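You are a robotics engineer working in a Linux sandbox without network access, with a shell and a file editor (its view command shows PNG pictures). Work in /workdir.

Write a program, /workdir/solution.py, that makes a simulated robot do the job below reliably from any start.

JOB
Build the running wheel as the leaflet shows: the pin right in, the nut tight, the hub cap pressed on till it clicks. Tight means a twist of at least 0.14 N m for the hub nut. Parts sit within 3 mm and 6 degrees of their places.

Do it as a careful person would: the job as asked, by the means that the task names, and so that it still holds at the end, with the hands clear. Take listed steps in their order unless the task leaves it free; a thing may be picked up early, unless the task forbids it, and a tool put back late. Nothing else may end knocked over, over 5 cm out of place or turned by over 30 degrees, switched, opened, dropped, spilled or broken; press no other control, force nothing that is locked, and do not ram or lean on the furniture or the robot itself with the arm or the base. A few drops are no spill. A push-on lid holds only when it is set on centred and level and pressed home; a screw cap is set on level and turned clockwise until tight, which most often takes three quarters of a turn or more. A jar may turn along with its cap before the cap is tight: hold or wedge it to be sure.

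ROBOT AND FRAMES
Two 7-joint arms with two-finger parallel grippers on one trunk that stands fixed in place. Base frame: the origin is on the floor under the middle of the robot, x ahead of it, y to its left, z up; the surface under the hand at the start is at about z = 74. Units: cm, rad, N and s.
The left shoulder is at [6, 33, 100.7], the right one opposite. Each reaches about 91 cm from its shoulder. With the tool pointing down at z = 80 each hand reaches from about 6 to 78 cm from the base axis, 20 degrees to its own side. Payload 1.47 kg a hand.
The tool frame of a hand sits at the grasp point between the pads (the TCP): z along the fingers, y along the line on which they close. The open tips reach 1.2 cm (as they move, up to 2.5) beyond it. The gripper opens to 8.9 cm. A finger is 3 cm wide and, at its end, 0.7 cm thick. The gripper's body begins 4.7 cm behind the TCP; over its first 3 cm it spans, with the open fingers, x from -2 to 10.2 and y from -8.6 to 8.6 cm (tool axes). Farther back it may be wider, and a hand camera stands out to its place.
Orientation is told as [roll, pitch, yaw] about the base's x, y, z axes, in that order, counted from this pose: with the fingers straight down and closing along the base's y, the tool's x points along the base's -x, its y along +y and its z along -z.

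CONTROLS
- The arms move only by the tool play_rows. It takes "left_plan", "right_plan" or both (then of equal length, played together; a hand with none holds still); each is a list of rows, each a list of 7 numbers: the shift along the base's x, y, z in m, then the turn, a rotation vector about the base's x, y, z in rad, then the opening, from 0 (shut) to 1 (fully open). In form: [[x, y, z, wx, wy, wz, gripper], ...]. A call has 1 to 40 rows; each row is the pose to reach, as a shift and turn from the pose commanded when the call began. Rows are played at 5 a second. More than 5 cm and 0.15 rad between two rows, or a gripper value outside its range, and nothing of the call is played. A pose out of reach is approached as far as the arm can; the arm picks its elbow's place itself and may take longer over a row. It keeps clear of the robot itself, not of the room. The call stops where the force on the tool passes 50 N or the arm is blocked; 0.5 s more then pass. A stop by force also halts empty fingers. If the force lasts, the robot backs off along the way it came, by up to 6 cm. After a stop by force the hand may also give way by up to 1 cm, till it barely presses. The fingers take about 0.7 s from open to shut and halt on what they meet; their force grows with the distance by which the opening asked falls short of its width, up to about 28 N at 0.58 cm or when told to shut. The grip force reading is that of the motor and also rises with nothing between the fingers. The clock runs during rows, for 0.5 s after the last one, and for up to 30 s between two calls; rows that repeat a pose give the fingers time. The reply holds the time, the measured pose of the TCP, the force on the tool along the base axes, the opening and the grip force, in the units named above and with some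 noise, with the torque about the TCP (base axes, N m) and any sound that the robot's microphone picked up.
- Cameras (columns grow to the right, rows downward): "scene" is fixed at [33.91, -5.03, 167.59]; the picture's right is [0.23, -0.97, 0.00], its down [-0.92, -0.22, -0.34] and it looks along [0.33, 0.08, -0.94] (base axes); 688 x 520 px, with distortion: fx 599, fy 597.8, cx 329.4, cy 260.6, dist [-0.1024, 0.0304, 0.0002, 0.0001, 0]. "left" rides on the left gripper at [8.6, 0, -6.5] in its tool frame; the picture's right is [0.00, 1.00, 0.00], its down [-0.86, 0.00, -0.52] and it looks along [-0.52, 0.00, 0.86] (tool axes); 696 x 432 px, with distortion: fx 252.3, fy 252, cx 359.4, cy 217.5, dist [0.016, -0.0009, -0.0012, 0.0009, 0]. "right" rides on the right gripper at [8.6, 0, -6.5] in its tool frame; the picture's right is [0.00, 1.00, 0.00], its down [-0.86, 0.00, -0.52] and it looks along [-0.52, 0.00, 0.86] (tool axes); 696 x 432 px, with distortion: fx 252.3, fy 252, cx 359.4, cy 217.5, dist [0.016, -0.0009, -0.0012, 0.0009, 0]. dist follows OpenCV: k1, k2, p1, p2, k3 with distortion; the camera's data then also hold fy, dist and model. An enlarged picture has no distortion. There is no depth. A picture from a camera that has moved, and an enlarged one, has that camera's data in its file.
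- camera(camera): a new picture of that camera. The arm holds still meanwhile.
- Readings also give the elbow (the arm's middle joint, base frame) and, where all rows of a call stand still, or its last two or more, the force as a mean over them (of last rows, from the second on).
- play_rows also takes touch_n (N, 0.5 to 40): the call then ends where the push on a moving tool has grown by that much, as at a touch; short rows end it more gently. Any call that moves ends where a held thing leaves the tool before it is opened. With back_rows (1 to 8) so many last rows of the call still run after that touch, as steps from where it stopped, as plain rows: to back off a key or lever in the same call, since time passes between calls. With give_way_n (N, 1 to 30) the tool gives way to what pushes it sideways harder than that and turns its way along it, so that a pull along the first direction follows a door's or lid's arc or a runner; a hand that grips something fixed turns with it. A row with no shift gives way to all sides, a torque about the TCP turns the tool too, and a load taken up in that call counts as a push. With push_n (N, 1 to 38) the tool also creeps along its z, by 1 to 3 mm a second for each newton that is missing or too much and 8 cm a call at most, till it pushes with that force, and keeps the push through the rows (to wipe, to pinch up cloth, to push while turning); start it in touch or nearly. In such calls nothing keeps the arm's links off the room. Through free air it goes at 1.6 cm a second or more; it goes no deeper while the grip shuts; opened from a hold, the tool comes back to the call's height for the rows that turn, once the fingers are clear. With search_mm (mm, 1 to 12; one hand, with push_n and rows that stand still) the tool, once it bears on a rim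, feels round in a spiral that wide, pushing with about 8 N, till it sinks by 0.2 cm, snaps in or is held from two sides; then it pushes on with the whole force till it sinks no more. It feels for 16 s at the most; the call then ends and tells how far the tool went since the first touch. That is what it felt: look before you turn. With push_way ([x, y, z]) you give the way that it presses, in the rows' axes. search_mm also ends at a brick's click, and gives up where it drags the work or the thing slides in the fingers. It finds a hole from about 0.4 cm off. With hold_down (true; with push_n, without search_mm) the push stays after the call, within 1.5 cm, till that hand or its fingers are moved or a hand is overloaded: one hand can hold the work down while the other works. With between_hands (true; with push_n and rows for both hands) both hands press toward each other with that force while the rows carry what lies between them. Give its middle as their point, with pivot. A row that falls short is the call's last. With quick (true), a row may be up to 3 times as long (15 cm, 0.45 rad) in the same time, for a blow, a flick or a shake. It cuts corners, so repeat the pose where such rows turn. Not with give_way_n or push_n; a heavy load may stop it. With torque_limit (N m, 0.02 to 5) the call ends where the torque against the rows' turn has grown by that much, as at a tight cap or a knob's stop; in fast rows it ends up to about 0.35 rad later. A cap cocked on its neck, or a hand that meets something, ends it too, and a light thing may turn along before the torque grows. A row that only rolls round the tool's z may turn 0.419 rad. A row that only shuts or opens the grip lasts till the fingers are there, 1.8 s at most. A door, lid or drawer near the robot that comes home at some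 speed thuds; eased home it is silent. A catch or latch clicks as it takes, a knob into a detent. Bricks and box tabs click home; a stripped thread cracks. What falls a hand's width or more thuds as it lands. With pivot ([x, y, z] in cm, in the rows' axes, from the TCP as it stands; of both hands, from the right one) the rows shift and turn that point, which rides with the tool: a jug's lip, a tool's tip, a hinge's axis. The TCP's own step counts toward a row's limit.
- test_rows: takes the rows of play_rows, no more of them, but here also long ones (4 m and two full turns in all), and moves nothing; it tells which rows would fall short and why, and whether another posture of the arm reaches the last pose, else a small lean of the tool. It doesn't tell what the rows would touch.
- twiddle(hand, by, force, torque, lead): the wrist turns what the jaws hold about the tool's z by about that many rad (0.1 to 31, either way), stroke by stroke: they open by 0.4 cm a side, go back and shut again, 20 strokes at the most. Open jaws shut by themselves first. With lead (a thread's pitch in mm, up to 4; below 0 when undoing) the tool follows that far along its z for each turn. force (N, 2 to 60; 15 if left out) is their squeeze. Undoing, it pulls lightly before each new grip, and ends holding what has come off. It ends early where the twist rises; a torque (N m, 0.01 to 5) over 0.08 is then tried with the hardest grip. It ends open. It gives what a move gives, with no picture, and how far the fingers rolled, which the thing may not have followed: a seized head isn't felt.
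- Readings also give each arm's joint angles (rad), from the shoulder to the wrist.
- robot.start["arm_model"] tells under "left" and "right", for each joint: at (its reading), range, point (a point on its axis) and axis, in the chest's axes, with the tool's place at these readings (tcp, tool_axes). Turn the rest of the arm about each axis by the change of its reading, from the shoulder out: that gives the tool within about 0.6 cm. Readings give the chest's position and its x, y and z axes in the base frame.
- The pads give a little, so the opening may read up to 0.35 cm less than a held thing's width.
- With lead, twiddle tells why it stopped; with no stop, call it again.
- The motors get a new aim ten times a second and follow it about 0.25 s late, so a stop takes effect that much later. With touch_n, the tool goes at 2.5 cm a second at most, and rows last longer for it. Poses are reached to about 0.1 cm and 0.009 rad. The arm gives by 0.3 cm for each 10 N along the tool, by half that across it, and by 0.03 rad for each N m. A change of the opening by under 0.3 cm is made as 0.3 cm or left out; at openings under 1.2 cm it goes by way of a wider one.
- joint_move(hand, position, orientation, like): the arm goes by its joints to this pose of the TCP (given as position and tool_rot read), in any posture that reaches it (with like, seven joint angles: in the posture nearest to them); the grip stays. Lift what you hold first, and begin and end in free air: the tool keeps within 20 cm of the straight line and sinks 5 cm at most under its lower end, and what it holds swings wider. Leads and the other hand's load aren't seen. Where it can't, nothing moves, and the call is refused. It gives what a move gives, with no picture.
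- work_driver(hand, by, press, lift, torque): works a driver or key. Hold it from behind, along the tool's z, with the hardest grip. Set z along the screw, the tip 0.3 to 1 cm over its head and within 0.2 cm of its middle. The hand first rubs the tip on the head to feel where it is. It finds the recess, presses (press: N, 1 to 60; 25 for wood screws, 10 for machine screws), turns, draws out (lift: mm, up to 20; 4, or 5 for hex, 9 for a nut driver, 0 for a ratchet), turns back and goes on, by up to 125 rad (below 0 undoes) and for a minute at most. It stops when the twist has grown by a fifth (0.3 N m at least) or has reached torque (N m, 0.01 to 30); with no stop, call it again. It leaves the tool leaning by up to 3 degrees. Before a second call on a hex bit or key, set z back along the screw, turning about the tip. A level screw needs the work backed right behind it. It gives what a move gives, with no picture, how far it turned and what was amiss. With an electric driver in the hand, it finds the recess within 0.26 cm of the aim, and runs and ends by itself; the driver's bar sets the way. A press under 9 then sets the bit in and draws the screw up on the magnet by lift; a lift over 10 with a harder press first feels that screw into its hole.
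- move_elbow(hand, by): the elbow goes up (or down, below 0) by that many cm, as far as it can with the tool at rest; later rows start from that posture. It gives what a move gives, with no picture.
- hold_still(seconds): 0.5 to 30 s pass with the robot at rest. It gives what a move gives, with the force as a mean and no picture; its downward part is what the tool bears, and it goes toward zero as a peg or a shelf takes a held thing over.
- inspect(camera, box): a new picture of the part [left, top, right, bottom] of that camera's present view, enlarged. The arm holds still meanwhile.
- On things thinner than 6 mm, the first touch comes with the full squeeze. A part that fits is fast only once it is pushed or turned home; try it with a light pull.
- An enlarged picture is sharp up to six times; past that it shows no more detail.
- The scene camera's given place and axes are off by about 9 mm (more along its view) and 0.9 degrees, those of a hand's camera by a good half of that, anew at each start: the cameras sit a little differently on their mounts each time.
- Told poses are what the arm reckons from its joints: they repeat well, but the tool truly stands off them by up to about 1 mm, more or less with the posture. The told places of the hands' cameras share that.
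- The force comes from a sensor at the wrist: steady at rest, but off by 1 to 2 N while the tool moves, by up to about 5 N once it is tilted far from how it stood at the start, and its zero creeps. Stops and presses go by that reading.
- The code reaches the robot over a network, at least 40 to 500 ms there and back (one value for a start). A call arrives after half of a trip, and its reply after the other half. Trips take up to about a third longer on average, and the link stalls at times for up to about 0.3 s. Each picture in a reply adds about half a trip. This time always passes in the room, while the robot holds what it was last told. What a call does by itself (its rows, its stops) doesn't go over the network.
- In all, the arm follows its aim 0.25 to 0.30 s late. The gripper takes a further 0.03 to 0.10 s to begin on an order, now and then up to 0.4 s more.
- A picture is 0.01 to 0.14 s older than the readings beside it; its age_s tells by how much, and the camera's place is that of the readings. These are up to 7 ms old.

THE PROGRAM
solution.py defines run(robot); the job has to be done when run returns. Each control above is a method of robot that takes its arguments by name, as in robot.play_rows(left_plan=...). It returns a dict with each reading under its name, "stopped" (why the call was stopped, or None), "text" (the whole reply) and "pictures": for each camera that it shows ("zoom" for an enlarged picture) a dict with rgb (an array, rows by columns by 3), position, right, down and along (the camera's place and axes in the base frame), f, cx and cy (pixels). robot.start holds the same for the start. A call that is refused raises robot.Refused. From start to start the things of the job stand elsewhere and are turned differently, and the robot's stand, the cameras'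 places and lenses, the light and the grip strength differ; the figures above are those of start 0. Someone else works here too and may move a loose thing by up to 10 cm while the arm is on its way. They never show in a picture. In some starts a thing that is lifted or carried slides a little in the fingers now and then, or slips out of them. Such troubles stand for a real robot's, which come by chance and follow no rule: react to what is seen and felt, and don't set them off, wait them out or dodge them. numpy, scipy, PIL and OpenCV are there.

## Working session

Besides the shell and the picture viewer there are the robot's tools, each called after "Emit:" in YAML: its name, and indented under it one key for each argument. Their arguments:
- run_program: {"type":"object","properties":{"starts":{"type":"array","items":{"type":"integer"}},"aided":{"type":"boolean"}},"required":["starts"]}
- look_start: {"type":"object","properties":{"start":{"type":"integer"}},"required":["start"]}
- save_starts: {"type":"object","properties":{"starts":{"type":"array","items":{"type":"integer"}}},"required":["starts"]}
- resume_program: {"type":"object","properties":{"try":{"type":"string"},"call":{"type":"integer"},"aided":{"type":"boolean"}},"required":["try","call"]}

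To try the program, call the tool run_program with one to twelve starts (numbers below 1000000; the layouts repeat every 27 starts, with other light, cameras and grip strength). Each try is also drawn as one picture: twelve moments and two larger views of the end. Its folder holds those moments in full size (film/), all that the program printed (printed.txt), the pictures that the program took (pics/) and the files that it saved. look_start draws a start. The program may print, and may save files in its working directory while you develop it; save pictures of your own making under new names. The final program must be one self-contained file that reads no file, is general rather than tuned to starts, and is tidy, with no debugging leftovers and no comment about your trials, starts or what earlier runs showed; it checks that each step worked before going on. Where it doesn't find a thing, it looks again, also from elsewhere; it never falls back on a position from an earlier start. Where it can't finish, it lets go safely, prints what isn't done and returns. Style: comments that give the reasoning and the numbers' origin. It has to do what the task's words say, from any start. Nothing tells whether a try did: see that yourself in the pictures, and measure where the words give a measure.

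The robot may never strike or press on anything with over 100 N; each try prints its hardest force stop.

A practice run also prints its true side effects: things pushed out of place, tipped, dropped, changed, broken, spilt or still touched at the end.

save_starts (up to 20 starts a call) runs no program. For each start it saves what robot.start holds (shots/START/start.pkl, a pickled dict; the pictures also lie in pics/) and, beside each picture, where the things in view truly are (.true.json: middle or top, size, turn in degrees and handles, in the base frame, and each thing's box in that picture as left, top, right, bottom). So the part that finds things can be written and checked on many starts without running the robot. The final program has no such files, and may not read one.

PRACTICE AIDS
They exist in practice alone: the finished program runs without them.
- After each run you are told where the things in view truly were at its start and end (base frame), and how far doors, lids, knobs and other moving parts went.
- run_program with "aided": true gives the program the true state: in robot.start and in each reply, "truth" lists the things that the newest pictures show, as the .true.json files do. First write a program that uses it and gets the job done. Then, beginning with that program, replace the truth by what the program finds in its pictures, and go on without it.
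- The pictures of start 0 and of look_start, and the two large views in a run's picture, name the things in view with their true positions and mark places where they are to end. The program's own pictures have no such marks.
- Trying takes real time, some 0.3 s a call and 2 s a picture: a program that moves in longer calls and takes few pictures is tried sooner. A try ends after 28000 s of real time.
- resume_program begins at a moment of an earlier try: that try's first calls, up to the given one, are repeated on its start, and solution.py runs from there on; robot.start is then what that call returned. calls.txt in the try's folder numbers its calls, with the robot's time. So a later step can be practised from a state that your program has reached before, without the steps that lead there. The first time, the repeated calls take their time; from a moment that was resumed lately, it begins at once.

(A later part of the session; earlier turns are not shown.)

```bash
cd /workdir; cat src/25_shapes* src/28_poses*; cat dev/e5.py dev/dbg.py lg.sh build.py
```

```text
# ---------------------------------------------------------------- shapes

class Box:
    def __init__(self, x, y, z):
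        self.low, self.high = np.sort(np.array([x, y, z], float), 1).T

    def distance(self, points):
        """Below zero inside; outside it is never more than the true distance."""
        return np.maximum(self.low - points, points - self.high).max(-1)

    def lines(self, eye=None, step=0.3):
        corners = np.array(list(itertools.product(*zip(self.low, self.high))))
        return [segment(a, b, n=int(min(4 + norm(a - b) / step, 40))) for a, b in itertools.combinations(corners, 2)
                if np.count_nonzero(a - b) == 1]

    def skin(self, step):
        sides = [np.linspace(a, b, 2 + int((b - a) / step)) for a, b in zip(self.low, self.high)]
        points = np.stack(np.meshgrid(*sides), -1).reshape(-1, 3)
        return points[self.distance(points) > -1e-6]


class Tube:
    """A cylinder or cone about the line from `at` along `axis`, between two heights on it."""

    def __init__(self, radii, heights, hole=-9.0, at=(0, 0, 0), axis=Z):
        self.radii, self.heights, self.hole = np.broadcast_to(radii, 2), np.array(heights, float), hole
        self.at, self.axis = np.array(at, float), axis

    def distance(self, points):
        h = (points - self.at) @ self.axis
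        r = np.sqrt(np.maximum(((points - self.at) ** 2).sum(-1) - h * h, 0))
        return np.maximum(np.maximum(self.heights[0] - h, h - self.heights[1]),
                          np.maximum(r - np.interp(h, self.heights, self.radii), self.hole - r))

    def lines(self, eye):
        """The two straight sides of its silhouette, if it shows any from there."""
        toward, (r, r2), (h, h2) = eye - self.at, self.radii, self.heights
        aside = across(toward, self.axis)
        cosine = (r + (r2 - r) * (toward @ self.axis - h) / (h2 - h)) / (norm(aside) + 1e-9)
        if abs(cosine) >= 1:
            return []
        outs = [rotation(self.axis * side * np.arccos(cosine)) @ unit(aside) for side in (-1, 1)]
        n = min(2 + int(7 * (h2 - h) * norm(aside) / norm(toward)), 30)
        return [segment(self.at + h * self.axis + r * out, self.at + h2 * self.axis + r2 * out, n=n) for out in outs]

    def skin(self, step):
        return np.concatenate([circle(np.interp(h, self.heights, self.radii), h, self.at, self.axis, step)[:, 0]
                               for h in np.linspace(*self.heights, 2 + int(np.ptp(self.heights) / step))])


class Thing:
    """A rigid thing at the pose (p, R): solids, and further edges that show on them, in its own frame."""

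    def __init__(self, name, solids, marks=(), p=np.zeros(3), R=np.eye(3)):
        self.name, self.solids, self.marks, self.p, self.R = name, list(solids), list(marks), np.array(p, float), R

    def at(self, p, R=None):
        return Thing(self.name, self.solids, self.marks, p, self.R if R is None else R)

    def carried(self, p, R):
        """Where it is, if its pose is told in the frame (p, R)."""
        return self.at(p + R @ self.p, R @ self.R)

    def within(self, p, R):
        """Its pose, told in the frame (p, R)."""
        return self.at((self.p - p) @ R, R.T @ self.R)

    def point(self, *local):
        return self.p + self.R @ np.array(local, float)

    def distance(self, points):
        local = (points - self.p) @ self.R
        return functools.reduce(np.minimum, (solid.distance(local) for solid in self.solids), np.full(local.shape[:-1], 99))

    def skin(self, step=0.5):
        return self.p + np.concatenate([solid.skin(step) for solid in self.solids]) @ self.R.T

    def outline(self, view, others=()):
        """The edges that a camera sees of it, past itself and past other things."""
        eye = (view.C - self.p) @ self.R
        lines = self.p + np.concatenate(self.marks + [l for solid in self.solids for l in solid.lines(eye)]) @ self.R.T
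        start, way = lines[:, :1], unit(view.C - lines[:, :1])
        seen = self.distance(start + way * np.geomspace(0.05, 12, 36)[:, None]).min(1) > -0.012
        for other in [*others, *(screen for screen in view.screens if screen.name != self.name)]:
            seen &= other.distance(start + way * np.arange(0.3, min(norm(eye) - 3, 20), 0.3)[:, None]).min(1, initial=1) > 0.03
        return lines[seen] if seen.any() else lines[:1]

    def fit(self, views, slack, others=(), about=None, **options):
        """The thing moved onto its edges in these views, and the share of its outline that was found.
        The slack is that of the point `about`, or else of its origin."""
        options["image"] = {"pin": lambda view: view.dulled(self.point(0, 0, -4)),
                            "hole": lambda view: view.tones.mean(2)}.get(self.name)
        start = (self.p if about is None else about, np.eye(3))
        local = self.within(*start)
        pose, share = locate(views, lambda view, p, R: local.carried(p, R).outline(view, others), start, slack, **options)
        return local.carried(*pose), share

    def merit(self, views, share):
        """A figure by which to choose among fitted poses. Even a wrong pose finds faint edges for a third of
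        its outline and more, so the contrast that the outline accounts for is counted too."""
        contrast = 0
        for view in views:
            outline = self.outline(view)
            uv, normal = normals(view, outline[None])
            length = np.linalg.norm(view.pixel(outline[:, 1]) - uv[0], axis=1)
            contrast += strength(sample(view.tones, uv - 1.5 * normal) - sample(view.tones, uv + 1.5 * normal))[0] @ length
        return (share - 0.35) * np.sqrt(contrast)


ROUNDING = 0.02     # edges are rounded, so they show that far inside the sharp corner


def ring(name, radius, height, *marks):
    """A part with an 8.5 mm bore about its z, with the origin in its middle."""
    ends = (ROUNDING - height / 2, height / 2 - ROUNDING)
    return Thing(name, [Tube(radius, ends, 0.425)], [circle(r, h) for r in (radius, 0.425, *marks) for h in ends])


# The parts, as measured in enlarged pictures. Round parts go on with their -z ahead.
WASHER = ring("washer", 1.285, 0.4)
SPACER = ring("spacer", 0.775, 1.2)
BEARING = ring("bearing", 1.07, 0.7, 0.612, 0.9)
NUT = ring("nut", 1.455, 1.4)
CAP = Thing("cap", [Tube(0.89, (-0.8, 0.5)), Tube((0.89, 0.45), (0.5, 0.8))],
            [circle(0.89, -0.8), circle(0.43, -0.8), circle(0.89, 0.5)])
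PIN = Thing("pin", [Tube(0.78, (-1, 1)), Tube(0.3, (-6.95, -1)), Tube((0.17, 0.3), (-7.2, -6.95))],
            [circle(0.77, -1), circle(0.77, 0.98), circle(0.3, -6.95, step=0.05), circle(0.17, -7.2)])
DRUM = Thing("drum", [Tube(9.45, (0, 6.2), 9.1), Tube(9.45, (0, 0.35), 1.11), Tube(1.67, (0, 1.6), 1.11),
                      Tube(1.11, (0.4, 1.2), 0.453)],
             [circle(9.45, 0), circle(9.45, 6.2), circle(9.1, 6.2), circle(9.1, 0.35),
              circle(1.67, 1.6), circle(1.11, 1.6), circle(0.453, 1.2)])
# Where each part's bore begins and ends on its z; the drum's runs through the web between its bearing pockets.
BORE = {"washer": (-0.2, 0.2), "spacer": (-0.6, 0.6), "bearing": (-0.35, 0.35), "drum": (0.4, 1.2),
        "nut": (-0.7, 0.7), "cap": (-0.8, 0.8)}

# Foot and upright share one frame once they are joined: its origin is the floor of the socket, z runs up
# the upright, and the axle points along -x.
FACE, AXLE_TIP, AXLE_HEIGHT = -0.7, -7.1, 12.55
SOCKET_TOP, SOCKET_SIDE, PIN_HEIGHT = 3.4, 3.2, 1.8
AXLE_END = Thing("axle", [Tube(0.4, (AXLE_TIP + 0.12, AXLE_TIP + 1.6), at=Z * AXLE_HEIGHT, axis=X)],
                 [circle(0.28, AXLE_TIP, Z * AXLE_HEIGHT, X, 0.07)])
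UPRIGHT = Thing("upright", [Box((-0.66, 0.66), (-1.76, 1.76), (0.04, 14.56)),      # its edges are rounded
                            Tube(0.4, (AXLE_TIP + 0.12, FACE), at=Z * AXLE_HEIGHT, axis=X)],
                AXLE_END.marks)
FOOT = Thing("foot", [Box((-10.5, 2.5), (-7.5, 7.5), (-1, 0)),
                      Box((-1.8, 1.8), (-SOCKET_SIDE, SOCKET_SIDE), (0, SOCKET_TOP))],
             Box((-0.72, 0.72), (-1.83, 1.83), (SOCKET_TOP - 1, SOCKET_TOP)).lines()
             + [circle(0.35, side * SOCKET_SIDE, Z * PIN_HEIGHT, Y) for side in (-1, 1)])
STAND = Thing("stand", FOOT.solids + UPRIGHT.solids, UPRIGHT.marks)
# The pin's holes are all that shows well where wood lies before wood. Their z points out of the wood, and their
# outline runs clockwise, so that only a step from dark inside to light outside counts.
HOLE = Thing("hole", [], [circle(0.34, 0, axis=-Z, step=0.07)])

# The workplace. What stands on and round the board is told from the middle of its top.
TABLE_Z, BOARD_TOP, PEG_SHOULDER = 74.0, 0.9, 0.8
TABLE = Thing("table", [Box((25, 130), (-80, 80), (0, TABLE_Z))])
BOARD = Thing("board", [Box((-14.5, 14.5), (-34, 34), (-BOARD_TOP, 0))])
FIXTURES = Thing("fixtures",
                 [Tube(0.7, (0, PEG_SHOULDER), at=(x, y, 0)) for x in (1.5, 7.5) for y in (-21.5, -28)]
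                 + [Box((x - 0.5, x + 0.5), (-16.1, -10.9), (0, 1.3)) for x in (-2.55, 5.6)]      # upright's cradle
                 + [Box((-12.2, -10.2), (-11.9, -10.9), (0, 1.1)), Box((-11.7, -10.7), (-18.2, -16.8), (0, 0.4))])
WALL = -62
KEEP_OUT = [Thing("basket and wall", [Box((-2.8, 23), (WALL, -36), (-1, 7.5)), Box((0, 21), (-60, -39), (0, 11)),
                                      Box((-80, 80), (-80, WALL), (-1, 90))]),
            Thing("leaflet", [Box((0, 40), (-26, 26), (-9, 0))], p=(18.6, 0, -BOARD_TOP), R=turn(Y, -55))]


def fingertips(opening):
    """How far the tips stand beyond the TCP: they swing on 5 cm links, furthest out at an opening of 2.1 cm."""
    return np.sqrt(25 - (opening / 2 - 1.05) ** 2) - 2.47


@functools.lru_cache(None)
def hand_shape(millimetres):
    """The gripper in its tool frame at an opening, and points on its skin, closer together on the fingers."""
    half, tip = millimetres / 20, fingertips(millimetres / 10)
    fingers = [Box((-wide, wide), (side * half, side * (half + thick)), (tip - back, tip - front))
               for side in (-1, 1) for wide, thick, back, front in ((1.45, 0.75, 0.8, 0), (1.6, 1.3, 4.3, 0.8))]
    span = 5 + 0.8 * half
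    body = [Box((-1.6, 1.6), (side * half, side * (half + 3.4)), (tip - 7, tip - 4.3)) for side in (-1, 1)]
    body += [Box((-2.2, 3.75), (-span, span), (-7.7, -4.7)), Box((-3.75, 3.75), (-5.2, 5.2), (-14, -7.7)),
             Box((-6.1, 0), (-3.5, 3.5), (-12.3, -8)), Box((7.3, 10.8), (-2.6, 2.6), (-10.2, -6)),     # box, camera
             Tube(4.8, (-28, -14))]
    return Thing("hand", fingers + body), np.concatenate([Thing("", fingers).skin(0.4), Thing("", body).skin(1.4)])


# ---------------------------------------------------------------- how a loose thing lies

SURE = 0.55     # the least share of its outline that a thing must show to count as found
THERE = 0.38    # and to count as still being where it was; bare table or board gives under 0.2


def rough_pose(shape, p, way):
    """A thing's likely pose from the middle of its patch of colour and the direction of that patch's length."""
    if shape.name == "foot":
        R = frame(way * np.sign(way[1]), Z)
        return shape.at(p + R @ [4, 0, -0.6], R)
    if shape.name == "upright":
        way = way * np.sign(way[0])
        return shape.at(p - 7.3 * way - 0.4 * Z, frame(np.cross(Z, way), way))
    return shape.at(p - 3.3 * Z * (shape.name == "drum"), np.eye(3))


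def close_up(thing):
    """Where to aim at a thing, how many cm the picture is to span, and from how far."""
    middle, size, distance = {"foot": ((-4, 0, 1), 22, 30), "upright": ((-2, 0, 7.5), 20, 28), "drum": ((0, 0, 3), 25, 32),
                              "pin": ((0, 0, 0), 16, 24)}.get(thing.name, ((0, 0, 0), 7, 22))
    return thing.point(*middle), size, distance


def trial_poses(guess, middle, views):
    """Groups of poses in which a thing may lie about this middle, the likelier group first."""
    if guess.name in ("foot", "upright"):
        yield [guess]
        yield [guess.at(guess.p - middle).carried(middle, turn(Z, 180))]
    elif guess.name == "drum":
        yield [guess]
        yield [guess]       # once more, free to tilt: it may rest on the board's edge
    elif guess.name == "pin":
        # The red head is known; the shaft is tried all round it, level or sloping over an edge.
        turns = np.array([turn(Z, yaw) @ turn(Y, 90 - slope) for yaw in range(0, 360, 3) for slope in range(-16, 21, 4)])
        lines = np.concatenate([line for solid in guess.solids for line in solid.lines(-30 * X)])
        outlines = middle + np.einsum("mij,nkj->mnki", turns, lines)
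        score = sum(support(view, view.tones, outlines, 0.15) for view in views)
        for _ in range(3):
            best = turns[np.argmax(score)]
            score[turns[:, :, 2] @ best[:, 2] > 0.98] = 0
            yield [guess.at(middle, best)]
    else:
        both = guess.name == "cap"      # the only one whose two ends differ
        yield [guess.at(middle, turn(Y, tilt)) for tilt in (0, 180)[:1 + both]]
        yield [guess.at(middle, turn(Z, yaw) @ turn(Y, tilt)) for tilt, yaws in (
            (90, range(0, 180 + 180 * both, 30)), (20, range(0, 360, 60)), (155, range(0, 360 * both, 60))) for yaw in yaws]


def fit_loose(guess, middle, views, others):
    """The pose that explains the most edge, and the share of the outline that it explains."""
    sweep = {"foot": [2.5, 2.5, 0], "upright": [2, 2, 1], "drum": [2.5, 2.5, 1], "pin": None}.get(guess.name, [0.8] * 3)
    results = []
    for k, group in enumerate(trial_poses(guess, middle, views)):
        # Round parts mostly stand level. Glints can mimic a tilt, so a tilted pose has to fit clearly better.
        level = k == 0 and guess.name in BORE
        for trial in group:
            thing, share = trial.fit(views, [1, 1, 1] + [0.3 if level else 12] * 3, others, sweep=sweep)
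            results.append((thing.merit(views, share + 0.13 * level), share, thing))
        _, share, thing = max(results, key=lambda result: result[0])
        if share > 0.8:
            break
    return thing, share
def tr(b,*names):
    r=b.robot.camera(camera='scene')
    for t in r['truth']:
        if any(n in t['name'] for n in names): dbg('   T',t['name'],t.get('centre'),t.get('yaw'),t.get('tilt'))
def save(b,name):
    st={k:v for k,v in b.__dict__.items() if k not in('robot','right','left')}
    def enc(o):
        if isinstance(o,Thing): return ('T',o.name,o.p,o.R)
        if isinstance(o,(list,tuple)): return [enc(x) for x in o]
        return o
    pickle.dump(dict(n=b.robot.n,st={k:enc(v) for k,v in st.items()},arms={a.side:{k:enc(v) for k,v in a.__dict__.items() if k in('camera_at','camera_axes','grip','load','clicks','elbow_limit')} for a in (b.left,b.right)},start={k:b.robot.start[k] for k in('arm_model','pictures','chest axes','chest position')}),open(name+'.pkl','wb')); dbg('SAVED',name)
def restore(robot,path):
    S=pickle.load(open(path,'rb')); shapes={t.name:t for t in [WASHER,SPACER,BEARING,NUT,CAP,PIN,DRUM,UPRIGHT,FOOT,STAND,TABLE,BOARD,FIXTURES]+KEEP_OUT}
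    def dec(o):
        if isinstance(o,tuple) and o[0]=='T': return shapes[o[1]].at(o[2],o[3])
        if isinstance(o,list): return [dec(x) for x in o]
        return o
    robot.start.update(S['start']); b=Builder(Counted(robot,S['n']))
    b.__dict__.update({k:dec(v) for k,v in S['st'].items()}); b.fixed[0]=TABLE
    for a in (b.left,b.right): a.__dict__.update({k:dec(v) for k,v in S['arms'][a.side].items()})
    return b
def trr(b,*names):
    r=b.robot.camera(camera='right'); b.right.read(r) if 'right_position' in r else None
    dbg('   T',' ; '.join('%s %s %s %s'%(t['name'].split()[-1],t.get('centre'),t.get('yaw'),t.get('tilt')) for t in r['truth'] if any(n in t['name'] for n in names) and t['centre'][2]>80))
_trr=trr
def trr(b,*names):
    if DBG['truth']: _trr(b,*names)


# ---- dev hooks
import pickle, os, sys, time, traceback, warnings
warnings.filterwarnings('ignore')
np.set_printoptions(precision=2, suppress=True, linewidth=200)
DBG=dict(n=0,on=True,truth=None,calls=0,log=None,views=[])
def dbg(*a):
    s=' '.join(('%.2f'%x if isinstance(x,float) else str(x)) for x in a)
    if DBG.get('echo'): print(s)
    else:
        with open('log.txt','a') as f: f.write('[%s] %s\n'%(DBG.get('rob') and DBG['rob'].n,s))
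def dbg_reply(arm,r):
    if r.get('truth'): DBG['truth']=r['truth']
    if DBG.get('rob') is None: return
    t=[l for l in r['text'].split('\n') if not l.startswith(('left_','right_','chest','time','left joints','right joints','stops so'))]; L=' Lp%s LF%s'%(np.array(r['left_position']),np.array(r['left_wrist_force'])) if arm.side=='right' else ''
    with open('moves.txt','a') as f: f.write('[%d] %.1f %s p%s z%s y%s op %.2f F%s T%s q%s el%s %s\n'%(DBG['rob'].n,r['time'],arm.side[0],arm.p,arm.R[:,2],arm.R[:,1],arm.opening,arm.force,np.array(r[arm.side+'_torque']),arm.q,r[arm.side+'_elbow'],L+' | '.join(t)))
def dbg_view(arm,v):
    if DBG.get('rob') is None: return
    v.n=DBG['rob'].n
    pickle.dump(dict(side=arm.side,p=arm.p,R=arm.R,op=arm.opening,C=v.C,Rc=v.R,f=v.f,c=v.c,dist=v.dist,screens=[(t.name,t.p,t.R) for t in v.screens]),open('v%03d.pkl'%v.n,'wb'))
def dbg_draw(parts,gamma=.7):
    ims={}
    for view,image,E in parts:
        if view not in ims: ims[view]=np.ascontiguousarray((255*np.clip(view.rgb[...,::-1]/255,0,1)**gamma).astype(np.uint8))
        for u in view.pixel(E[:,0]): cv2.circle(ims[view],tuple(np.round(np.clip(u,-9999,9999)*8).astype(int)),9,(255,0,255),-1,cv2.LINE_AA,3)
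    return ims
def dbg_fit(views,edges,pose,share):
    parts=[(v,None,edges(v,*pose)) for v in views]
    DBG['last']=parts
    if DBG.get('rob') is None: return
    for v,im in dbg_draw(parts).items():
        n=getattr(v,'n',0)
        if share>=DBG.setdefault('best',{}).get(n,-1):
            DBG['best'][n]=share
            cv2.putText(im,'%d %.2f'%(n,share),(5,22),0,.7,(0,255,255),2); cv2.imwrite('f%03d.jpg'%n,im)
class Counted:
    def __init__(s,robot,n=0): s._r=robot; s.n=n; s.start=robot.start; s.Refused=robot.Refused; DBG['rob']=s
    def __getattr__(s,k):
        f=getattr(s._r,k)
        def g(**kw):
            t0=time.time(); r=f(**kw); s.n+=1; DBG['dt']=(t0-DBG.get('t',t0),time.time()-t0); DBG['t']=time.time(); open('wall.txt','a').write('%d %s %.1f %.1f %s %s\n'%(s.n,k,*DBG['dt'],r.get('time'),time.strftime('%H:%M:%S')))
            if r.get('truth'): DBG['truth']=r['truth']
            return r
        return g
def truth(name): return [t for t in DBG['truth'] if t['name']==name]
def load_view(d,n):
    import glob
    m=pickle.load(open('%s/v%03d.pkl'%(d,n),'rb')); k=sorted(glob.glob(d+'/v*.pkl'),key=lambda s:int(s.split('/v')[-1][:-4])); ps=sorted(glob.glob(d+'/pics/*_zoom.png'),key=lambda s:int(s.split('/')[-1].split('_')[0])); f=ps[k.index('%s/v%03d.pkl'%(d,n))-len(k)]
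    v=View(dict(rgb=cv2.imread(f)[...,::-1],f=m['f'][0],fy=m['f'][1],cx=m['c'][0],cy=m['c'][1],dist=m['dist']),m['C'],m['Rc']); v.m=m; v.n=n
    sh={t.name:t for t in [WASHER,SPACER,BEARING,NUT,CAP,PIN,DRUM,UPRIGHT]}; sh['fingers']=Thing('fingers',hand_shape(round(10*m['op']))[0].solids[:4])
    v.screens=[sh[k].at(p,R) for k,p,R in m.get('screens',[('fingers',m['p'],m['R'])])]
    return v
def dbg_mask(name,mask): DBG['mask']=mask
def true_pose_err(th):
    T=[t for t in (DBG['truth'] or []) if th.name in t['name'].split()[-1]]
    if not T: return ''
    c={'pin':(0,0,-3.1),'foot':(-4,0,1.2),'upright':(-3.2,0,7.3),'drum':(0,0,3.1)}.get(th.name,(0,0,0)); c=th.point(*c)
    t=min(T,key=lambda t:norm(c-t['centre'])); return 'err %s (true tilt %s yaw %s)'%(c-t['centre'],t.get('tilt'),t.get('yaw'))
def dbg_found(what,th,share):
    a=th.R[:,2]; dbg(what,th.name,th.p,'tilt %.1f yaw %.1f'%(angle(a,Z),np.degrees(np.arctan2(*((a if angle(a,Z)>10 else th.R[:,0])[1::-1])))),'share',share,true_pose_err(th))
def dbg_things(ts): dbg('survey',' '.join('%s(%.0f,%.0f)'%(t.name,*t.p[:2]) for t in ts))
def dbg_load(arm,seen,share,n):
    a=seen.within(arm.p,arm.R); dbg('load',a.name,a.p,'moved',a.p-arm.load.p,'turned',np.degrees(rotvec(a.R@arm.load.R.T)),'share',share,'op',arm.opening,'n',n)
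#!/bin/bash
for d in runs/$1_start${2:-*}; do echo "== $d"; grep -v '\] go \|cal \[\|^ *[~^]*$\|^  File\|^    \|Traceback\|\] board\|\] survey\|\] true_up' $d/log.txt | awk -F'[][]' -v n=${4:-0} '($2+0>=n || $2=="")' | sed -E 's/ +/ /g; s/\(true tilt /(/' | cut -c1-${3:-170}; done
import sys,glob,re
src=''.join(open(f).read() for f in sorted(glob.glob('/workdir/src/*.py')))
if sys.argv[1]=='final':
    out=''.join(l[2:].replace('  #DBG2','') if l.rstrip().endswith('#DBG2') else l for l in src.splitlines(True) if not l.rstrip().endswith('#DBG'))
else:
    out=src+open('/workdir/dev/dbg.py').read()+''.join(open(a).read() if a.endswith('.py') else a+'\n' for a in sys.argv[1:])
open('/workdir/solution.py','w').write(out)
```

```bash
cd /workdir; ls runs | tail -12; for s in 2703 2705; do d=runs/036_start$s; n=$(grep -n 'SAVED s8' $d/log.txt | cut -d: -f1); echo == $s; tail -n +$n $d/log.txt | grep -v '\] go ' | sed -E 's/ +/ /g' | cut -c1-190 | head -52; done
```

```text
035_start3
035_start32
035_start42
035_start8
036_start2703
036_start2705
036_start2706
036_start2714
036_start2716
036_start2718
036_start2725
036_start2726
== 2703
[501] SAVED s8
[508] examine nut [ 58.63 -11.29 75.7 ] tilt 0.2 yaw -0.0 share 0.83 err [0.03 0.01 0.1 ] (true tilt 0 yaw 40.0)
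[508] grip nut z [-0. -0. -1.] y [ 0.34 -0.94 0. ] depth 0.50 gap 1.40
[512] above nut [ 58.65 -11.32 75.6 ] tilt 0.0 yaw -0.0 share 0.73 err [ 0.05 -0.02 0. ] (true tilt 0 yaw 40.0)
[520] load nut [-0.04 -0. 2.1 ] moved [-0.02 -0. 0.03] turned [-0.06 -1.7 -0. ] share 0.69 op 2.85 n 8
[520] refused it found no way there; nothing moved
[528] load nut [-0.06 -0. 2.1 ] moved [-0.02 -0. -0. ] turned [-0.02 -1.07 -0. ] share 0.76 op 2.85 n 15
[528] tip [-0.2 0.13 -0.46] 0.87 [61.11 14.5 88.3 ]
[531] SAVED s_nut9
[532] advance -6.15 4 short 0.06 [ 4. -4.5 -1.8]
[533] back 3.07 [-0.8 -6.6 0.8]
[534] T washer [64.1, 14.6, 88.5] -90.0 91 ; washer [67.6, 14.6, 88.5] -91.0 90 ; nut [62.3, 14.6, 88.5] 89.0 90
[535] on 3.20 [-3.7 -7.6 2.4]
[536] T washer [64.1, 14.6, 88.5] -90.0 91 ; washer [67.7, 14.6, 88.5] -91.0 90 ; nut [62.5, 14.6, 88.5] 90.0 90
[537] pull 3.20 [ 6.34 -3.58 -0.82]
[538] T washer [63.9, 14.5, 88.4] -90.0 92 ; washer [67.5, 14.5, 88.5] -90.0 91 ; nut [62.3, 14.5, 88.4] 88.0 91
[544] twiddle 0.17 0.00 the grip shut on nothing
[545] T washer [64.0, 14.5, 88.4] -90.0 92 ; washer [67.5, 14.4, 88.5] -90.0 91 ; nut [62.3, 14.5, 88.4] 89.0 91
[548] advance -5.80 3 short 1.13 [ 4.1 -4.8 -1.4]
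[552] advance -5.60 5 short 1.24 [ 4.2 -5.4 -1.1]
[552] nut home 0.54
[553] TROUBLE the nut is not tight
[556] advance -5.80 3 short 1.30 [ 4.5 -4.7 -1.1]
[560] advance -5.60 5 short 1.24 [ 3.4 -5. -1.5]
[564] twiddle 1.79 4.41 None
[565] T washer [63.8, 14.4, 88.4] -90.0 92 ; washer [67.4, 14.4, 88.5] -90.0 91 ; nut [62.5, 14.4, 88.4] -91.0 91
[566] twiddle 2.11 4.41 None
[567] T washer [63.8, 14.4, 88.4] -90.0 91 ; washer [67.4, 14.4, 88.5] -90.0 90 ; nut [62.8, 14.4, 88.4] 89.0 90
[568] twiddle 2.13 4.33 the twist at the wrist rose to the torque asked for
[569] T washer [63.7, 14.4, 88.4] -90.0 91 ; washer [67.4, 14.4, 88.5] -90.0 91 ; nut [62.8, 14.4, 88.4] 90.0 90
[573] advance -5.80 3 short 1.29 [ 4.3 -5. -0.9]
[577] advance -5.60 5 short 0.58 [ 4. -4.9 -1.2]
[577] nut home -0.12
[578] SAVED s9
[584] examine cap [ 45.96 -11.96 74.75] tilt 179.9 yaw -100.8 share 0.94 err [-0.04 -0.06 -0.05] (true tilt 180 yaw -150.0)
[584] grip cap z [-0.57 0. -0.82] y [ 0. -1. 0.] depth 0.27 gap 1.40
[588] above cap [ 46.06 -11.93 74.81] tilt 180.0 yaw 179.9 share 0.93 err [ 0.06 -0.03 0.01] (true tilt 180 yaw -150.0)
[597] load cap [ 0.41 -0. 2.92] moved [-0.02 -0. -0.01] turned [-0. 0.45 0. ] share 0.83 op 1.75 n 1
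[608] examine cap [42.17 0.78 74.92] tilt 88.9 yaw -4.8 share 0.97 err [-0.03 -0.02 0.02] (true tilt 89 yaw -94.0)
[608] grip cap z [-0.34 0.03 -0.94] y [-0.08 -1. 0. ] depth 0.20 gap 1.40
[613] above cap [42.21 0.84 74.9 ] tilt 90.0 yaw -4.8 share 1.00 err [ 0.01 0.04 -0. ] (true tilt 89 yaw -94.0)
[621] load cap [ 0.01 -0. 2.3 ] moved [-0.01 -0. -0.01] turned [-0.04 1.54 0.17] share 0.89 op 1.79 n 1
[632] examine cap [42.44 0.42 74.78] tilt 0.0 yaw -0.0 share 0.99 err [ 0.04 0.02 -0.02] (true tilt 0 yaw -55.0)
[632] grip cap z [-0. -0. -1.] y [ 0.34 -0.94 0. ] depth 0.40 gap 1.40
[636] above cap [42.44 0.45 74.83] tilt 0.0 yaw -0.0 share 0.97 err [0.04 0.05 0.03] (true tilt 0 yaw -55.0)
[643] load cap [0.06 0. 2.19] moved [-0. 0. 0.06] turned [ 0.02 -0.19 0. ] share 0.86 op 1.75 n 1
[649] load cap [0.03 0. 2.2 ] moved [-0.02 -0. 0.01] turned [ 0.05 -0.76 0. ] share 0.83 op 1.75 n 1
[649] tip [ 0.07 -0.04 -0.04] 0.69 [61.26 14.42 88.25]
[652] SAVED s_cap10
[653] advance -6.20 4 short 0.11 [ 4.7 -4.5 -1.1]
[654] cap 12 0.83 [-9.53 -9.52 3.2 ] [69.83 14.64 90.8 ] [7.11 1.19 4.73] 0
[655] T upright [65.4, 14.6, 83.3] -91.0 89 ; nut [63.2, 14.7, 88.6] 88.0 89 ; cap [61.6, 14.8, 88.6] -90.0 91
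== 2705
[516] SAVED s8
[523] examine nut [ 60.32 -20.97 75.7 ] tilt 0.1 yaw 0.0 share 0.87 err [-0.08 -0.07 0.1 ] (true tilt 0 yaw -16.0)
[523] grip nut z [-0. -0. -1.] y [ 0.94 -0.34 -0. ] depth 0.50 gap 1.40
[527] above nut [ 60.38 -20.98 75.6 ] tilt 0.0 yaw -0.0 share 0.69 err [-0.02 -0.08 -0. ] (true tilt 0 yaw -16.0)
[536] load nut [-0.04 0.01 2.03] moved [-0.05 0.01 0.02] turned [-0.14 -1.19 -0. ] share 0.70 op 2.89 n 8
[537] refused it found no way there; nothing moved
[545] load nut [-0.05 -0.01 2.03] moved [-0.02 -0.02 -0. ] turned [ 0.22 -1.05 0.01] share 0.70 op 2.89 n 15
[545] tip [ 0.04 0. -0.01] 0.83 [61.04 9.09 88.36]
[547] SAVED s_nut9
[548] advance -6.15 4 short -0.04 [-0.6 -0.4 -0.3]
[549] back 1.98 [-1.4 -1.3 0.3]
[550] T washer [67.2, 9.2, 88.5] -90.0 91 ; washer [63.6, 9.2, 88.4] -89.0 92 ; nut [61.9, 9.2, 88.4] -91.0 91
[551] on 2.10 [-5.4 -1.2 3.3]
[552] T washer [67.4, 9.2, 88.5] -90.0 90 ; washer [63.8, 9.2, 88.4] -89.0 91 ; nut [62.1, 9.2, 88.5] 90.0 90
[553] pull 2.07 [4.78 1.94 0.54]
[554] T washer [67.2, 9.1, 88.5] -90.0 91 ; washer [63.6, 9.1, 88.4] -89.0 92 ; nut [61.9, 9.1, 88.4] 90.0 91
[560] twiddle -0.05 0.00 the grip shut on nothing
[561] T washer [67.3, 9.2, 88.5] -90.0 90 ; washer [63.6, 9.2, 88.4] -90.0 90 ; nut [62.1, 9.2, 88.5] 90.0 90
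[564] advance -5.80 3 short 1.34 [-0.8 -0.4 0.1]
[568] advance -5.60 5 short 1.24 [-1.4 -0.6 0. ]
[568] nut home 0.54
[569] TROUBLE the nut is not tight
[572] advance -5.80 3 short 1.29 [-1.4 -0.8 0.1]
[577] advance -5.60 5 short 1.22 [-1.4 -0.7 -0.3]
[580] twiddle 1.77 4.37 None
[581] T washer [67.2, 9.1, 88.5] -90.0 90 ; washer [63.5, 9.1, 88.4] -90.0 90 ; nut [62.3, 9.1, 88.5] 85.0 90
[582] twiddle 2.04 4.33 None
[583] T washer [67.2, 9.2, 88.5] -90.0 90 ; washer [63.5, 9.2, 88.4] -90.0 90 ; nut [62.6, 9.2, 88.5] 92.0 90
[584] twiddle 2.01 4.25 the twist at the wrist rose to the torque asked for
[585] T washer [67.2, 9.2, 88.5] -90.0 90 ; washer [63.5, 9.1, 88.4] -90.0 90 ; nut [62.6, 9.2, 88.5] -91.0 90
[589] advance -5.80 3 short 1.32 [-1.1 -0.6 0.3]
[593] advance -5.60 5 short 0.56 [-1.4 -0.5 0. ]
[593] nut home -0.14
[594] SAVED s9
[600] examine cap [ 45.17 -21.54 74.81] tilt 179.9 yaw -100.5 share 0.93 err [-0.03 -0.04 0.01] (true tilt 180 yaw -89.0)
[600] grip cap z [-0.54 -0.2 -0.82] y [ 0.34 -0.94 0. ] depth 0.27 gap 1.40
[604] above cap [ 45.17 -21.53 74.81] tilt 180.0 yaw -137.5 share 0.98 err [-0.03 -0.03 0.01] (true tilt 180 yaw -89.0)
[612] load cap [0.46 0.01 2.85] moved [ 0. 0.01 -0.02] turned [ 0.06 0.36 -0.04] share 0.90 op 1.70 n 1
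[623] examine cap [42.06 -4.7 74.94] tilt 86.7 yaw 0.1 share 0.92 err [ 0.06 -0.1 0.04] (true tilt 90 yaw -90.0)
[623] grip cap z [-0.34 -0. -0.94] y [ 0. -1. 0.] depth 0.20 gap 1.40
[628] above cap [41.97 -4.67 74.9 ] tilt 90.0 yaw 0.1 share 1.00 err [-0.03 -0.07 0. ] (true tilt 90 yaw -90.0)
[637] load cap [-0.05 0.01 2.32] moved [0.01 0.01 0.03] turned [0.01 0.32 0.01] share 0.91 op 1.78 n 1
[648] examine cap [41.72 -4.73 74.87] tilt 0.1 yaw 0.0 share 0.97 err [ 0.02 -0.03 0.07] (true tilt 0 yaw -76.0)
[648] grip cap z [-0. -0. -1.] y [ 0.34 -0.94 0. ] depth 0.40 gap 1.40
[652] above cap [41.73 -4.71 74.82] tilt 0.0 yaw -0.0 share 1.00 err [ 0.03 -0.01 0.02] (true tilt 0 yaw -76.0)
[660] load cap [-0.02 0.01 2.19] moved [-0.03 0.01 0.05] turned [-0.07 0.1 0. ] share 0.94 op 1.81 n 1
[666] load cap [-0.05 0.01 2.2 ] moved [-0.03 -0. 0.01] turned [-0.01 -1.19 0. ] share 0.81 op 1.81 n 1
[666] tip [-0.02 0. 0.06] 0.80 [60.96 9.12 88.42]
[669] SAVED s_cap10
[670] advance -6.20 4 short 0.03 [-0.9 0.7 -2.2]
[671] cap 12 0.88 [-9.4 -1.64 0.18] [69.45 9.29 90.78] [4.61 0.36 5.14] 0
[672] T upright [65.0, 9.2, 83.2] -90.0 89 ; nut [62.8, 9.2, 88.5] -89.0 89 ; cap [61.2, 9.3, 88.5] -90.0 91
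```

```bash
cd /workdir; grep -E '^\[(533|535|544|564|566|568)\]' runs/036_start2703/moves.txt | sed -E 's/ +/ /g' | cut -c1-520; echo; for s in 2714 2716 2718 2726; do grep -E 'back|\] on |pull|twiddle|nut home' runs/036_start$s/log.txt | sed -E 's/ +/ /g' | cut -c1-100 | tr '\n' ';'; echo; echo; done
```

```text
[533] 794.1 r p[61.51 14.66 88.45] z[ 1. -0.05 -0.02] y[-0.01 0.24 -0.97] op 2.89 F[-0.8 -6.6 0.8] T[ 0.33 -0.19 0.65] q[ 1.26 0.91 -0.41 1.55 -1.8 0.99 -1.9 ] el[16.02, -8.81, 114.79] Lp[69.71 14.59 90.86] LF[3.7 1.7 6. ]
[535] 801.6 r p[61.69 14.64 88.44] z[ 1. -0. 0.05] y[-0. -1. 0.01] op 2.89 F[-3.7 -7.6 2.4] T[-0.06 -0.36 0.62] q[ 0.94 0.87 0.01 1.59 -2.11 1.24 2.56] el[21.11, -12.09, 115.5] Lp[69.76 14.59 90.85] LF[5.8 0.9 5.6]
[544] 812.4 r p[58.9 14.5 88.36] z[ 1. 0. -0.01] y[ 0. -1. 0.] op 0.00 F[ 2.9 -4.22 -1.12] T[ 0. -0.19 0.71] q[ 0.96 0.8 0.04 1.68 -2.06 1.25 2.56] el[19.99, -12.62, 117.28] Lp[69.62 14.41 90.86] LF[1. 0.4 5.9]fingers rolled: 0.0 | strokes: 0 | stopped: the grip shut on nothing
[564] 898.5 r p[60.58 14.44 88.43] z[1. 0.01 0. ] y[ 0.01 -0.98 -0.17] op 4.41 F[ 5.19 -4.89 -1.1 ] T[ 0. -0.19 0.72] q[ 0.86 0.83 0.13 1.65 -2.13 1.26 2.71] el[21.82, -13.49, 116.69] Lp[69.49 14.38 90.83] LF[-0.3 0. 6.1]fingers rolled: 15.882 | strokes: 6
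[566] 959.3 r p[60.89 14.42 88.41] z[ 1. -0.01 -0.01] y[-0.01 -0.98 -0.18] op 4.41 F[ 4.74 -4.83 -1.21] T[ 0. -0.2 0.72] q[ 0.84 0.84 0.15 1.63 -2.13 1.27 2.7 ] el[22.2, -13.62, 116.41] Lp[69.48 14.37 90.82] LF[-0.5 0.1 6.3]fingers rolled: 15.708 | strokes: 6
[568] 982.5 r p[60.91 14.39 88.37] z[ 1. -0. -0.] y[ 0. -0.36 0.93] op 4.33 F[ 4.67 -4.69 -1.41] T[ 0. -0.2 0.74] q[ 0.96 0.83 -0. 1.63 -2.06 1.2 1.35] el[20.38, -12.3, 116.51] Lp[69.48 14.37 90.82] LF[-0.6 0. 6.2]fingers rolled: 1.466 | strokes: 3 | stopped: the twist at the wrist rose to the torque asked for

[669] back 2.01 [-2.5 0.3 1.2];[671] on 2.14 [-3.5 -1.7 3. ];[673] pull 2.13 [ 6.98 2.26 -1.41];[680] twiddle -0.07 0.00 the grip shut on nothing;[688] nut home 0.55;[701] twiddle 1.69 4.32 None;[703] twiddle 2.14 4.24 None;[705] twiddle 2.15 4.24 the twist at the wrist rose to the torque asked for;[715] nut home -0.12;

[587] back 2.13 [-0.4 0.7 -0.8];[589] on 2.20 [-4.8 -1.2 1.8];[591] pull 2.20 [ 7.64 2.6 -2.17];[598] twiddle -0.01 0.00 the grip shut on nothing;[607] nut home 0.56;[618] twiddle 1.71 4.32 None;[620] twiddle 1.96 4.25 None;[622] twiddle 1.92 4.27 the twist at the wrist rose to the torque asked for;[632] nut home -0.13;

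[607] back 1.96 [-2.8 -0.5 0.9];[609] on 2.08 [-4.7 -0.4 4.7];[611] pull 2.05 [7.91 5. 1.11];[618] twiddle -0.04 0.00 the grip shut on nothing;[628] nut home 0.52;[640] twiddle 1.51 4.25 None;[642] twiddle 1.80 4.25 None;[644] twiddle 1.71 4.25 the twist at the wrist rose to the torque asked for;[653] nut home -0.12;

[607] back 1.37 [-3.5 -2.5 2.4];[609] on 1.52 [-4.7 -1.4 5.7];[611] pull 1.51 [7.24 2.68 2.29];[618] twiddle 0.18 1.28 it turns too hard, or the strokes slip, at about 0.10 N m;[627] nut home 0.54;[638] twiddle 1.59 4.39 None;[640] twiddle 1.73 4.39 None;[642] twiddle 1.75 4.32 the twist at the wrist rose to the torque asked for;[652] nut home -0.11;
```

```bash
cd /workdir; ./lg.sh 036 2714 170 205 | head -40; ./lg.sh 036 2718 170 60 | head -36
```

```text
== runs/036_start2714
[211] examine spacer [79.24 -5.85 74.69] tilt 91.6 yaw 4.4 share 0.71 err [-0.16 0.25 -0.11] (90 yaw 96.0)
[211] grip spacer z [ 0.64 0.05 -0.77] y [ 0.08 -1. 0. ] depth 0.20 gap 0.70
[215] above spacer [79.24 -5.89 74.8 ] tilt 90.0 yaw -174.8 share 0.93 err [-0.16 0.21 -0. ] (90 yaw 96.0)
[222] TROUBLE the fingers did not close on the spacer
[228] examine spacer [78.43 -5.44 75.4 ] tilt 0.0 yaw -0.0 share 0.41 err [-2.97 -4.74 0.6 ] (90 yaw 102.0)
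[237] examine spacer [81.25 -0.4 74.72] tilt 89.2 yaw 11.2 share 0.84 err [-0.15 0.3 -0.08] (90 yaw 102.0)
[242] TROUBLE neither hand can get at the spacer
[248] examine spacer [81.19 -0.42 74.86] tilt 90.2 yaw 10.3 share 0.75 err [-0.21 0.28 0.06] (90 yaw 102.0)
[249] TROUBLE neither hand can get at the spacer
[255] examine spacer [81.26 -0.41 74.78] tilt 91.4 yaw 11.4 share 0.81 err [-0.14 0.29 -0.02] (90 yaw 102.0)
[256] TROUBLE neither hand can get at the spacer
[262] examine spacer [81.11 -0.49 74.98] tilt 0.1 yaw -0.0 share 0.71 err [-0.29 0.21 0.18] (90 yaw 102.0)
[262] grip spacer z [ 0.71 0. -0.71] y [ 0. -1. 0.] depth 0.40 gap 1.40
[267] above spacer [81.27 -0.42 74.6 ] tilt 0.0 yaw -0.0 share 0.74 err [-0.13 0.28 -0.2 ] (90 yaw 102.0)
[275] load spacer [-1.14 0.04 2.48] moved [-0.02 0.04 -0.04] turned [-0.13 -0.67 0.04] share 0.78 op 1.64 n 15
[287] examine spacer [42.83 -4.78 74.8 ] tilt 88.7 yaw 7.4 share 0.93 err [-0.17 0.12 -0. ] (90 yaw 98.0)
[287] grip spacer z [-0.64 -0.08 -0.77] y [-0.13 0.99 0. ] depth 0.20 gap 0.70
[291] above spacer [42.95 -4.81 74.8 ] tilt 90.0 yaw 7.9 share 0.98 err [-0.05 0.09 -0. ] (90 yaw 98.0)
[299] load spacer [-0.73 -0.01 2.36] moved [-0.03 -0.01 0.07] turned [-0.06 -2.63 0.03] share 0.89 op 1.60 n 1
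[310] examine spacer [43.21 -4.71 74.57] tilt 0.1 yaw -0.0 share 0.90 err [-0.09 0.09 -0.03] (0 yaw -54.0)
[310] grip spacer z [ 0. -0. -1.] y [ 0.34 -0.94 0. ] depth 0.50 gap 1.40
[315] steady upright [68.04 9.3 75.85] tilt 0.1 yaw 0.1 share 0.63 err [-0.06 0.08 -0.05] (90 yaw -90.0)
[321] held [-0.93 0.5 5.23]
[327] stand upright [68. 9.45 75.87] tilt 0.2 yaw 0.5 share 0.82 err [-0.08 0.23 -0.03] (90 yaw -90.0)
[327] [-0.11 0.15 0.49]
[332] advance -5.80 3 short 1.36 [-0.1 -0.6 0.3]
[341] tip [ 0.07 -0.01 -0.01] 0.75 [60.97 9.4 88.42]
[342] grip spacer z [ 0. -0. -1.] y [ 0.34 -0.94 0. ] depth 0.50 gap 1.40
[347] above spacer [43.21 -4.68 74.61] tilt 0.0 yaw -0.0 share 0.87 err [-0.09 0.12 0.01] (0 yaw -54.0)
[355] load spacer [-0.03 -0.01 2.07] moved [-0.01 -0.01 0.06] turned [ 0.02 1.6 -0. ] share 0.98 op 1.52 n 1
[361] load spacer [-0.02 -0.01 2.06] moved [ 0.02 -0. -0.01] turned [ 0.01 0.22 -0. ] share 1.02 op 1.52 n 1
[361] tip [-0.01 0.02 0.01] 0.82 [60.98 9.4 88.43]
[362] SAVED s_spacer4
[363] advance -5.50 4 short 1.45 [-0.3 -1. 0.6]
[364] remedy 6.02 [-1.86 -1.24 1.87]
[369] advance -5.80 3 short 1.36 [-0.7 -0.9 0.4]
[373] advance -1.60 5 short 0.69 [-1.4 -1.2 0.5]
[373] home spacer -0.01 [69.62 9.24 90.99]
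[374] T washer [67.3, 9.2, 88.5] -90.0 89 ; spacer [66.5, 9.2, 88.5] -90.0 89
== runs/036_start2718
[66] examine upright [56.45 0.76 76.63] tilt 89.9 yaw -0.2 share 0.92 err [ 0.04 -0.06 0.05] (0 yaw -90.0)
[66] grip upright z [ 0.17 -0. -0.98] y [-0. -1. 0.] depth 0.15 gap 1.40
[70] above upright [56.4 0.76 76.58] tilt 90.0 yaw -0.1 share 0.89 err [-0. -0.05 -0.02] (0 yaw -90.0)
[79] load upright [-9.31 -0.02 0.54] moved [ 0.01 -0.02 -0.13] turned [-0.13 -0.77 0.13] share 0.91 op 3.60 n 1
[83] load upright [-9.33 -0.02 0.6 ] moved [-0.03 -0. 0.06] turned [ 0.09 0.15 -0.01] share 0.87 op 3.60 n 1
[91] hole upright [67.82 16.19 82.74] [-0.05 0.08 0.13] 1.00
[91] hole foot [67.92 17.49 77.68] [ 0.04 0.01 -0.04] 1.00
[95] socket 0 0 [-0. 0.04 0.11] [-0.9 -0.3 2.9]
[95] slid 0.00
[97] SAVED s1
[104] examine pin [47.01 -2.67 74.67] tilt 83.6 yaw -90.3 share 0.73 err [-0.07 -0.09 -0.27] (68 yaw -91.0)
[105] TROUBLE neither hand can get at the pin
[111] examine pin [47.01 -2.66 74.73] tilt 83.2 yaw -90.2 share 0.73 err [-0.08 -0.08 -0.24] (68 yaw -91.0)
[112] nudge pin 180 0.30
[127] examine pin [42.96 -1.82 74.86] tilt 85.9 yaw -111.5 share 0.82 err [-0.01 -0.05 0.04] (71 yaw -111.0)
[127] grip pin z [ 0.14 0.35 -0.93] y [-0.93 0.37 -0. ] depth 0 gap 1.40
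[132] steady upright [67.96 14.21 75.84] tilt 0.2 yaw -0.1 share 0.71 err [-0.06 -0.08 -0.07] (90 yaw -90.0)
[138] held [-1.16 0.39 5.45]
[144] stand upright [68.12 14.23 75.87] tilt 0.1 yaw -0.0 share 0.73 err [ 0.03 0.01 -0.02] (90 yaw -90.0)
[144] [ 0.13 0.08 -0.01]
[148] advance -5.80 3 short 1.37 [-0.3 0.3 0. ]
[157] tip [-0.02 -0. 0.07] 0.75 [60.96 14.18 88.5 ]
[158] grip pin z [ 0.14 0.35 -0.93] y [-0.93 0.37 -0. ] depth 0 gap 1.40
[163] above pin [42.85 -1.88 74.86] tilt 85.9 yaw -110.5 share 0.62 err [-0.17 -0.08 0.04] (71 yaw -111.0)
[172] load pin [-0.32 0.02 2.65] moved [-0.08 0.02 0.02] turned [-0.06 0.98 -0.01] share 0.71 op 1.56 n 15
[173] held [-3.07 1.03 13.47]
[179] load pin [-0.53 -0.01 2.3 ] moved [-0.2 -0.03 -0.36] turned [-0.02 -0.28 -0.12] share 0.68 op 1.56 n 15
[179] hole [68.05 11.09 77.72] [-0.08 0.1 0.02] 0.94
[181] pin out 6.29 [-0.5 -0.5 -0.2]
[184] load pin [-0.32 -0.01 2.62] moved [ 0.21 -0.01 0.32] turned [ 0.33 -1.5 0.66] share 0.78 op 1.56 n 15
[184] hole [68.15 11.08 77.72] [ 0.09 -0. 0. ] 1.00
[188] pin out 0.65 [-0.1 0. 0. ]
[192] pin pushed 0.16 [-0.5 -1.1 0.2]
[196] pin seen 0.93
[197] SAVED s2
```

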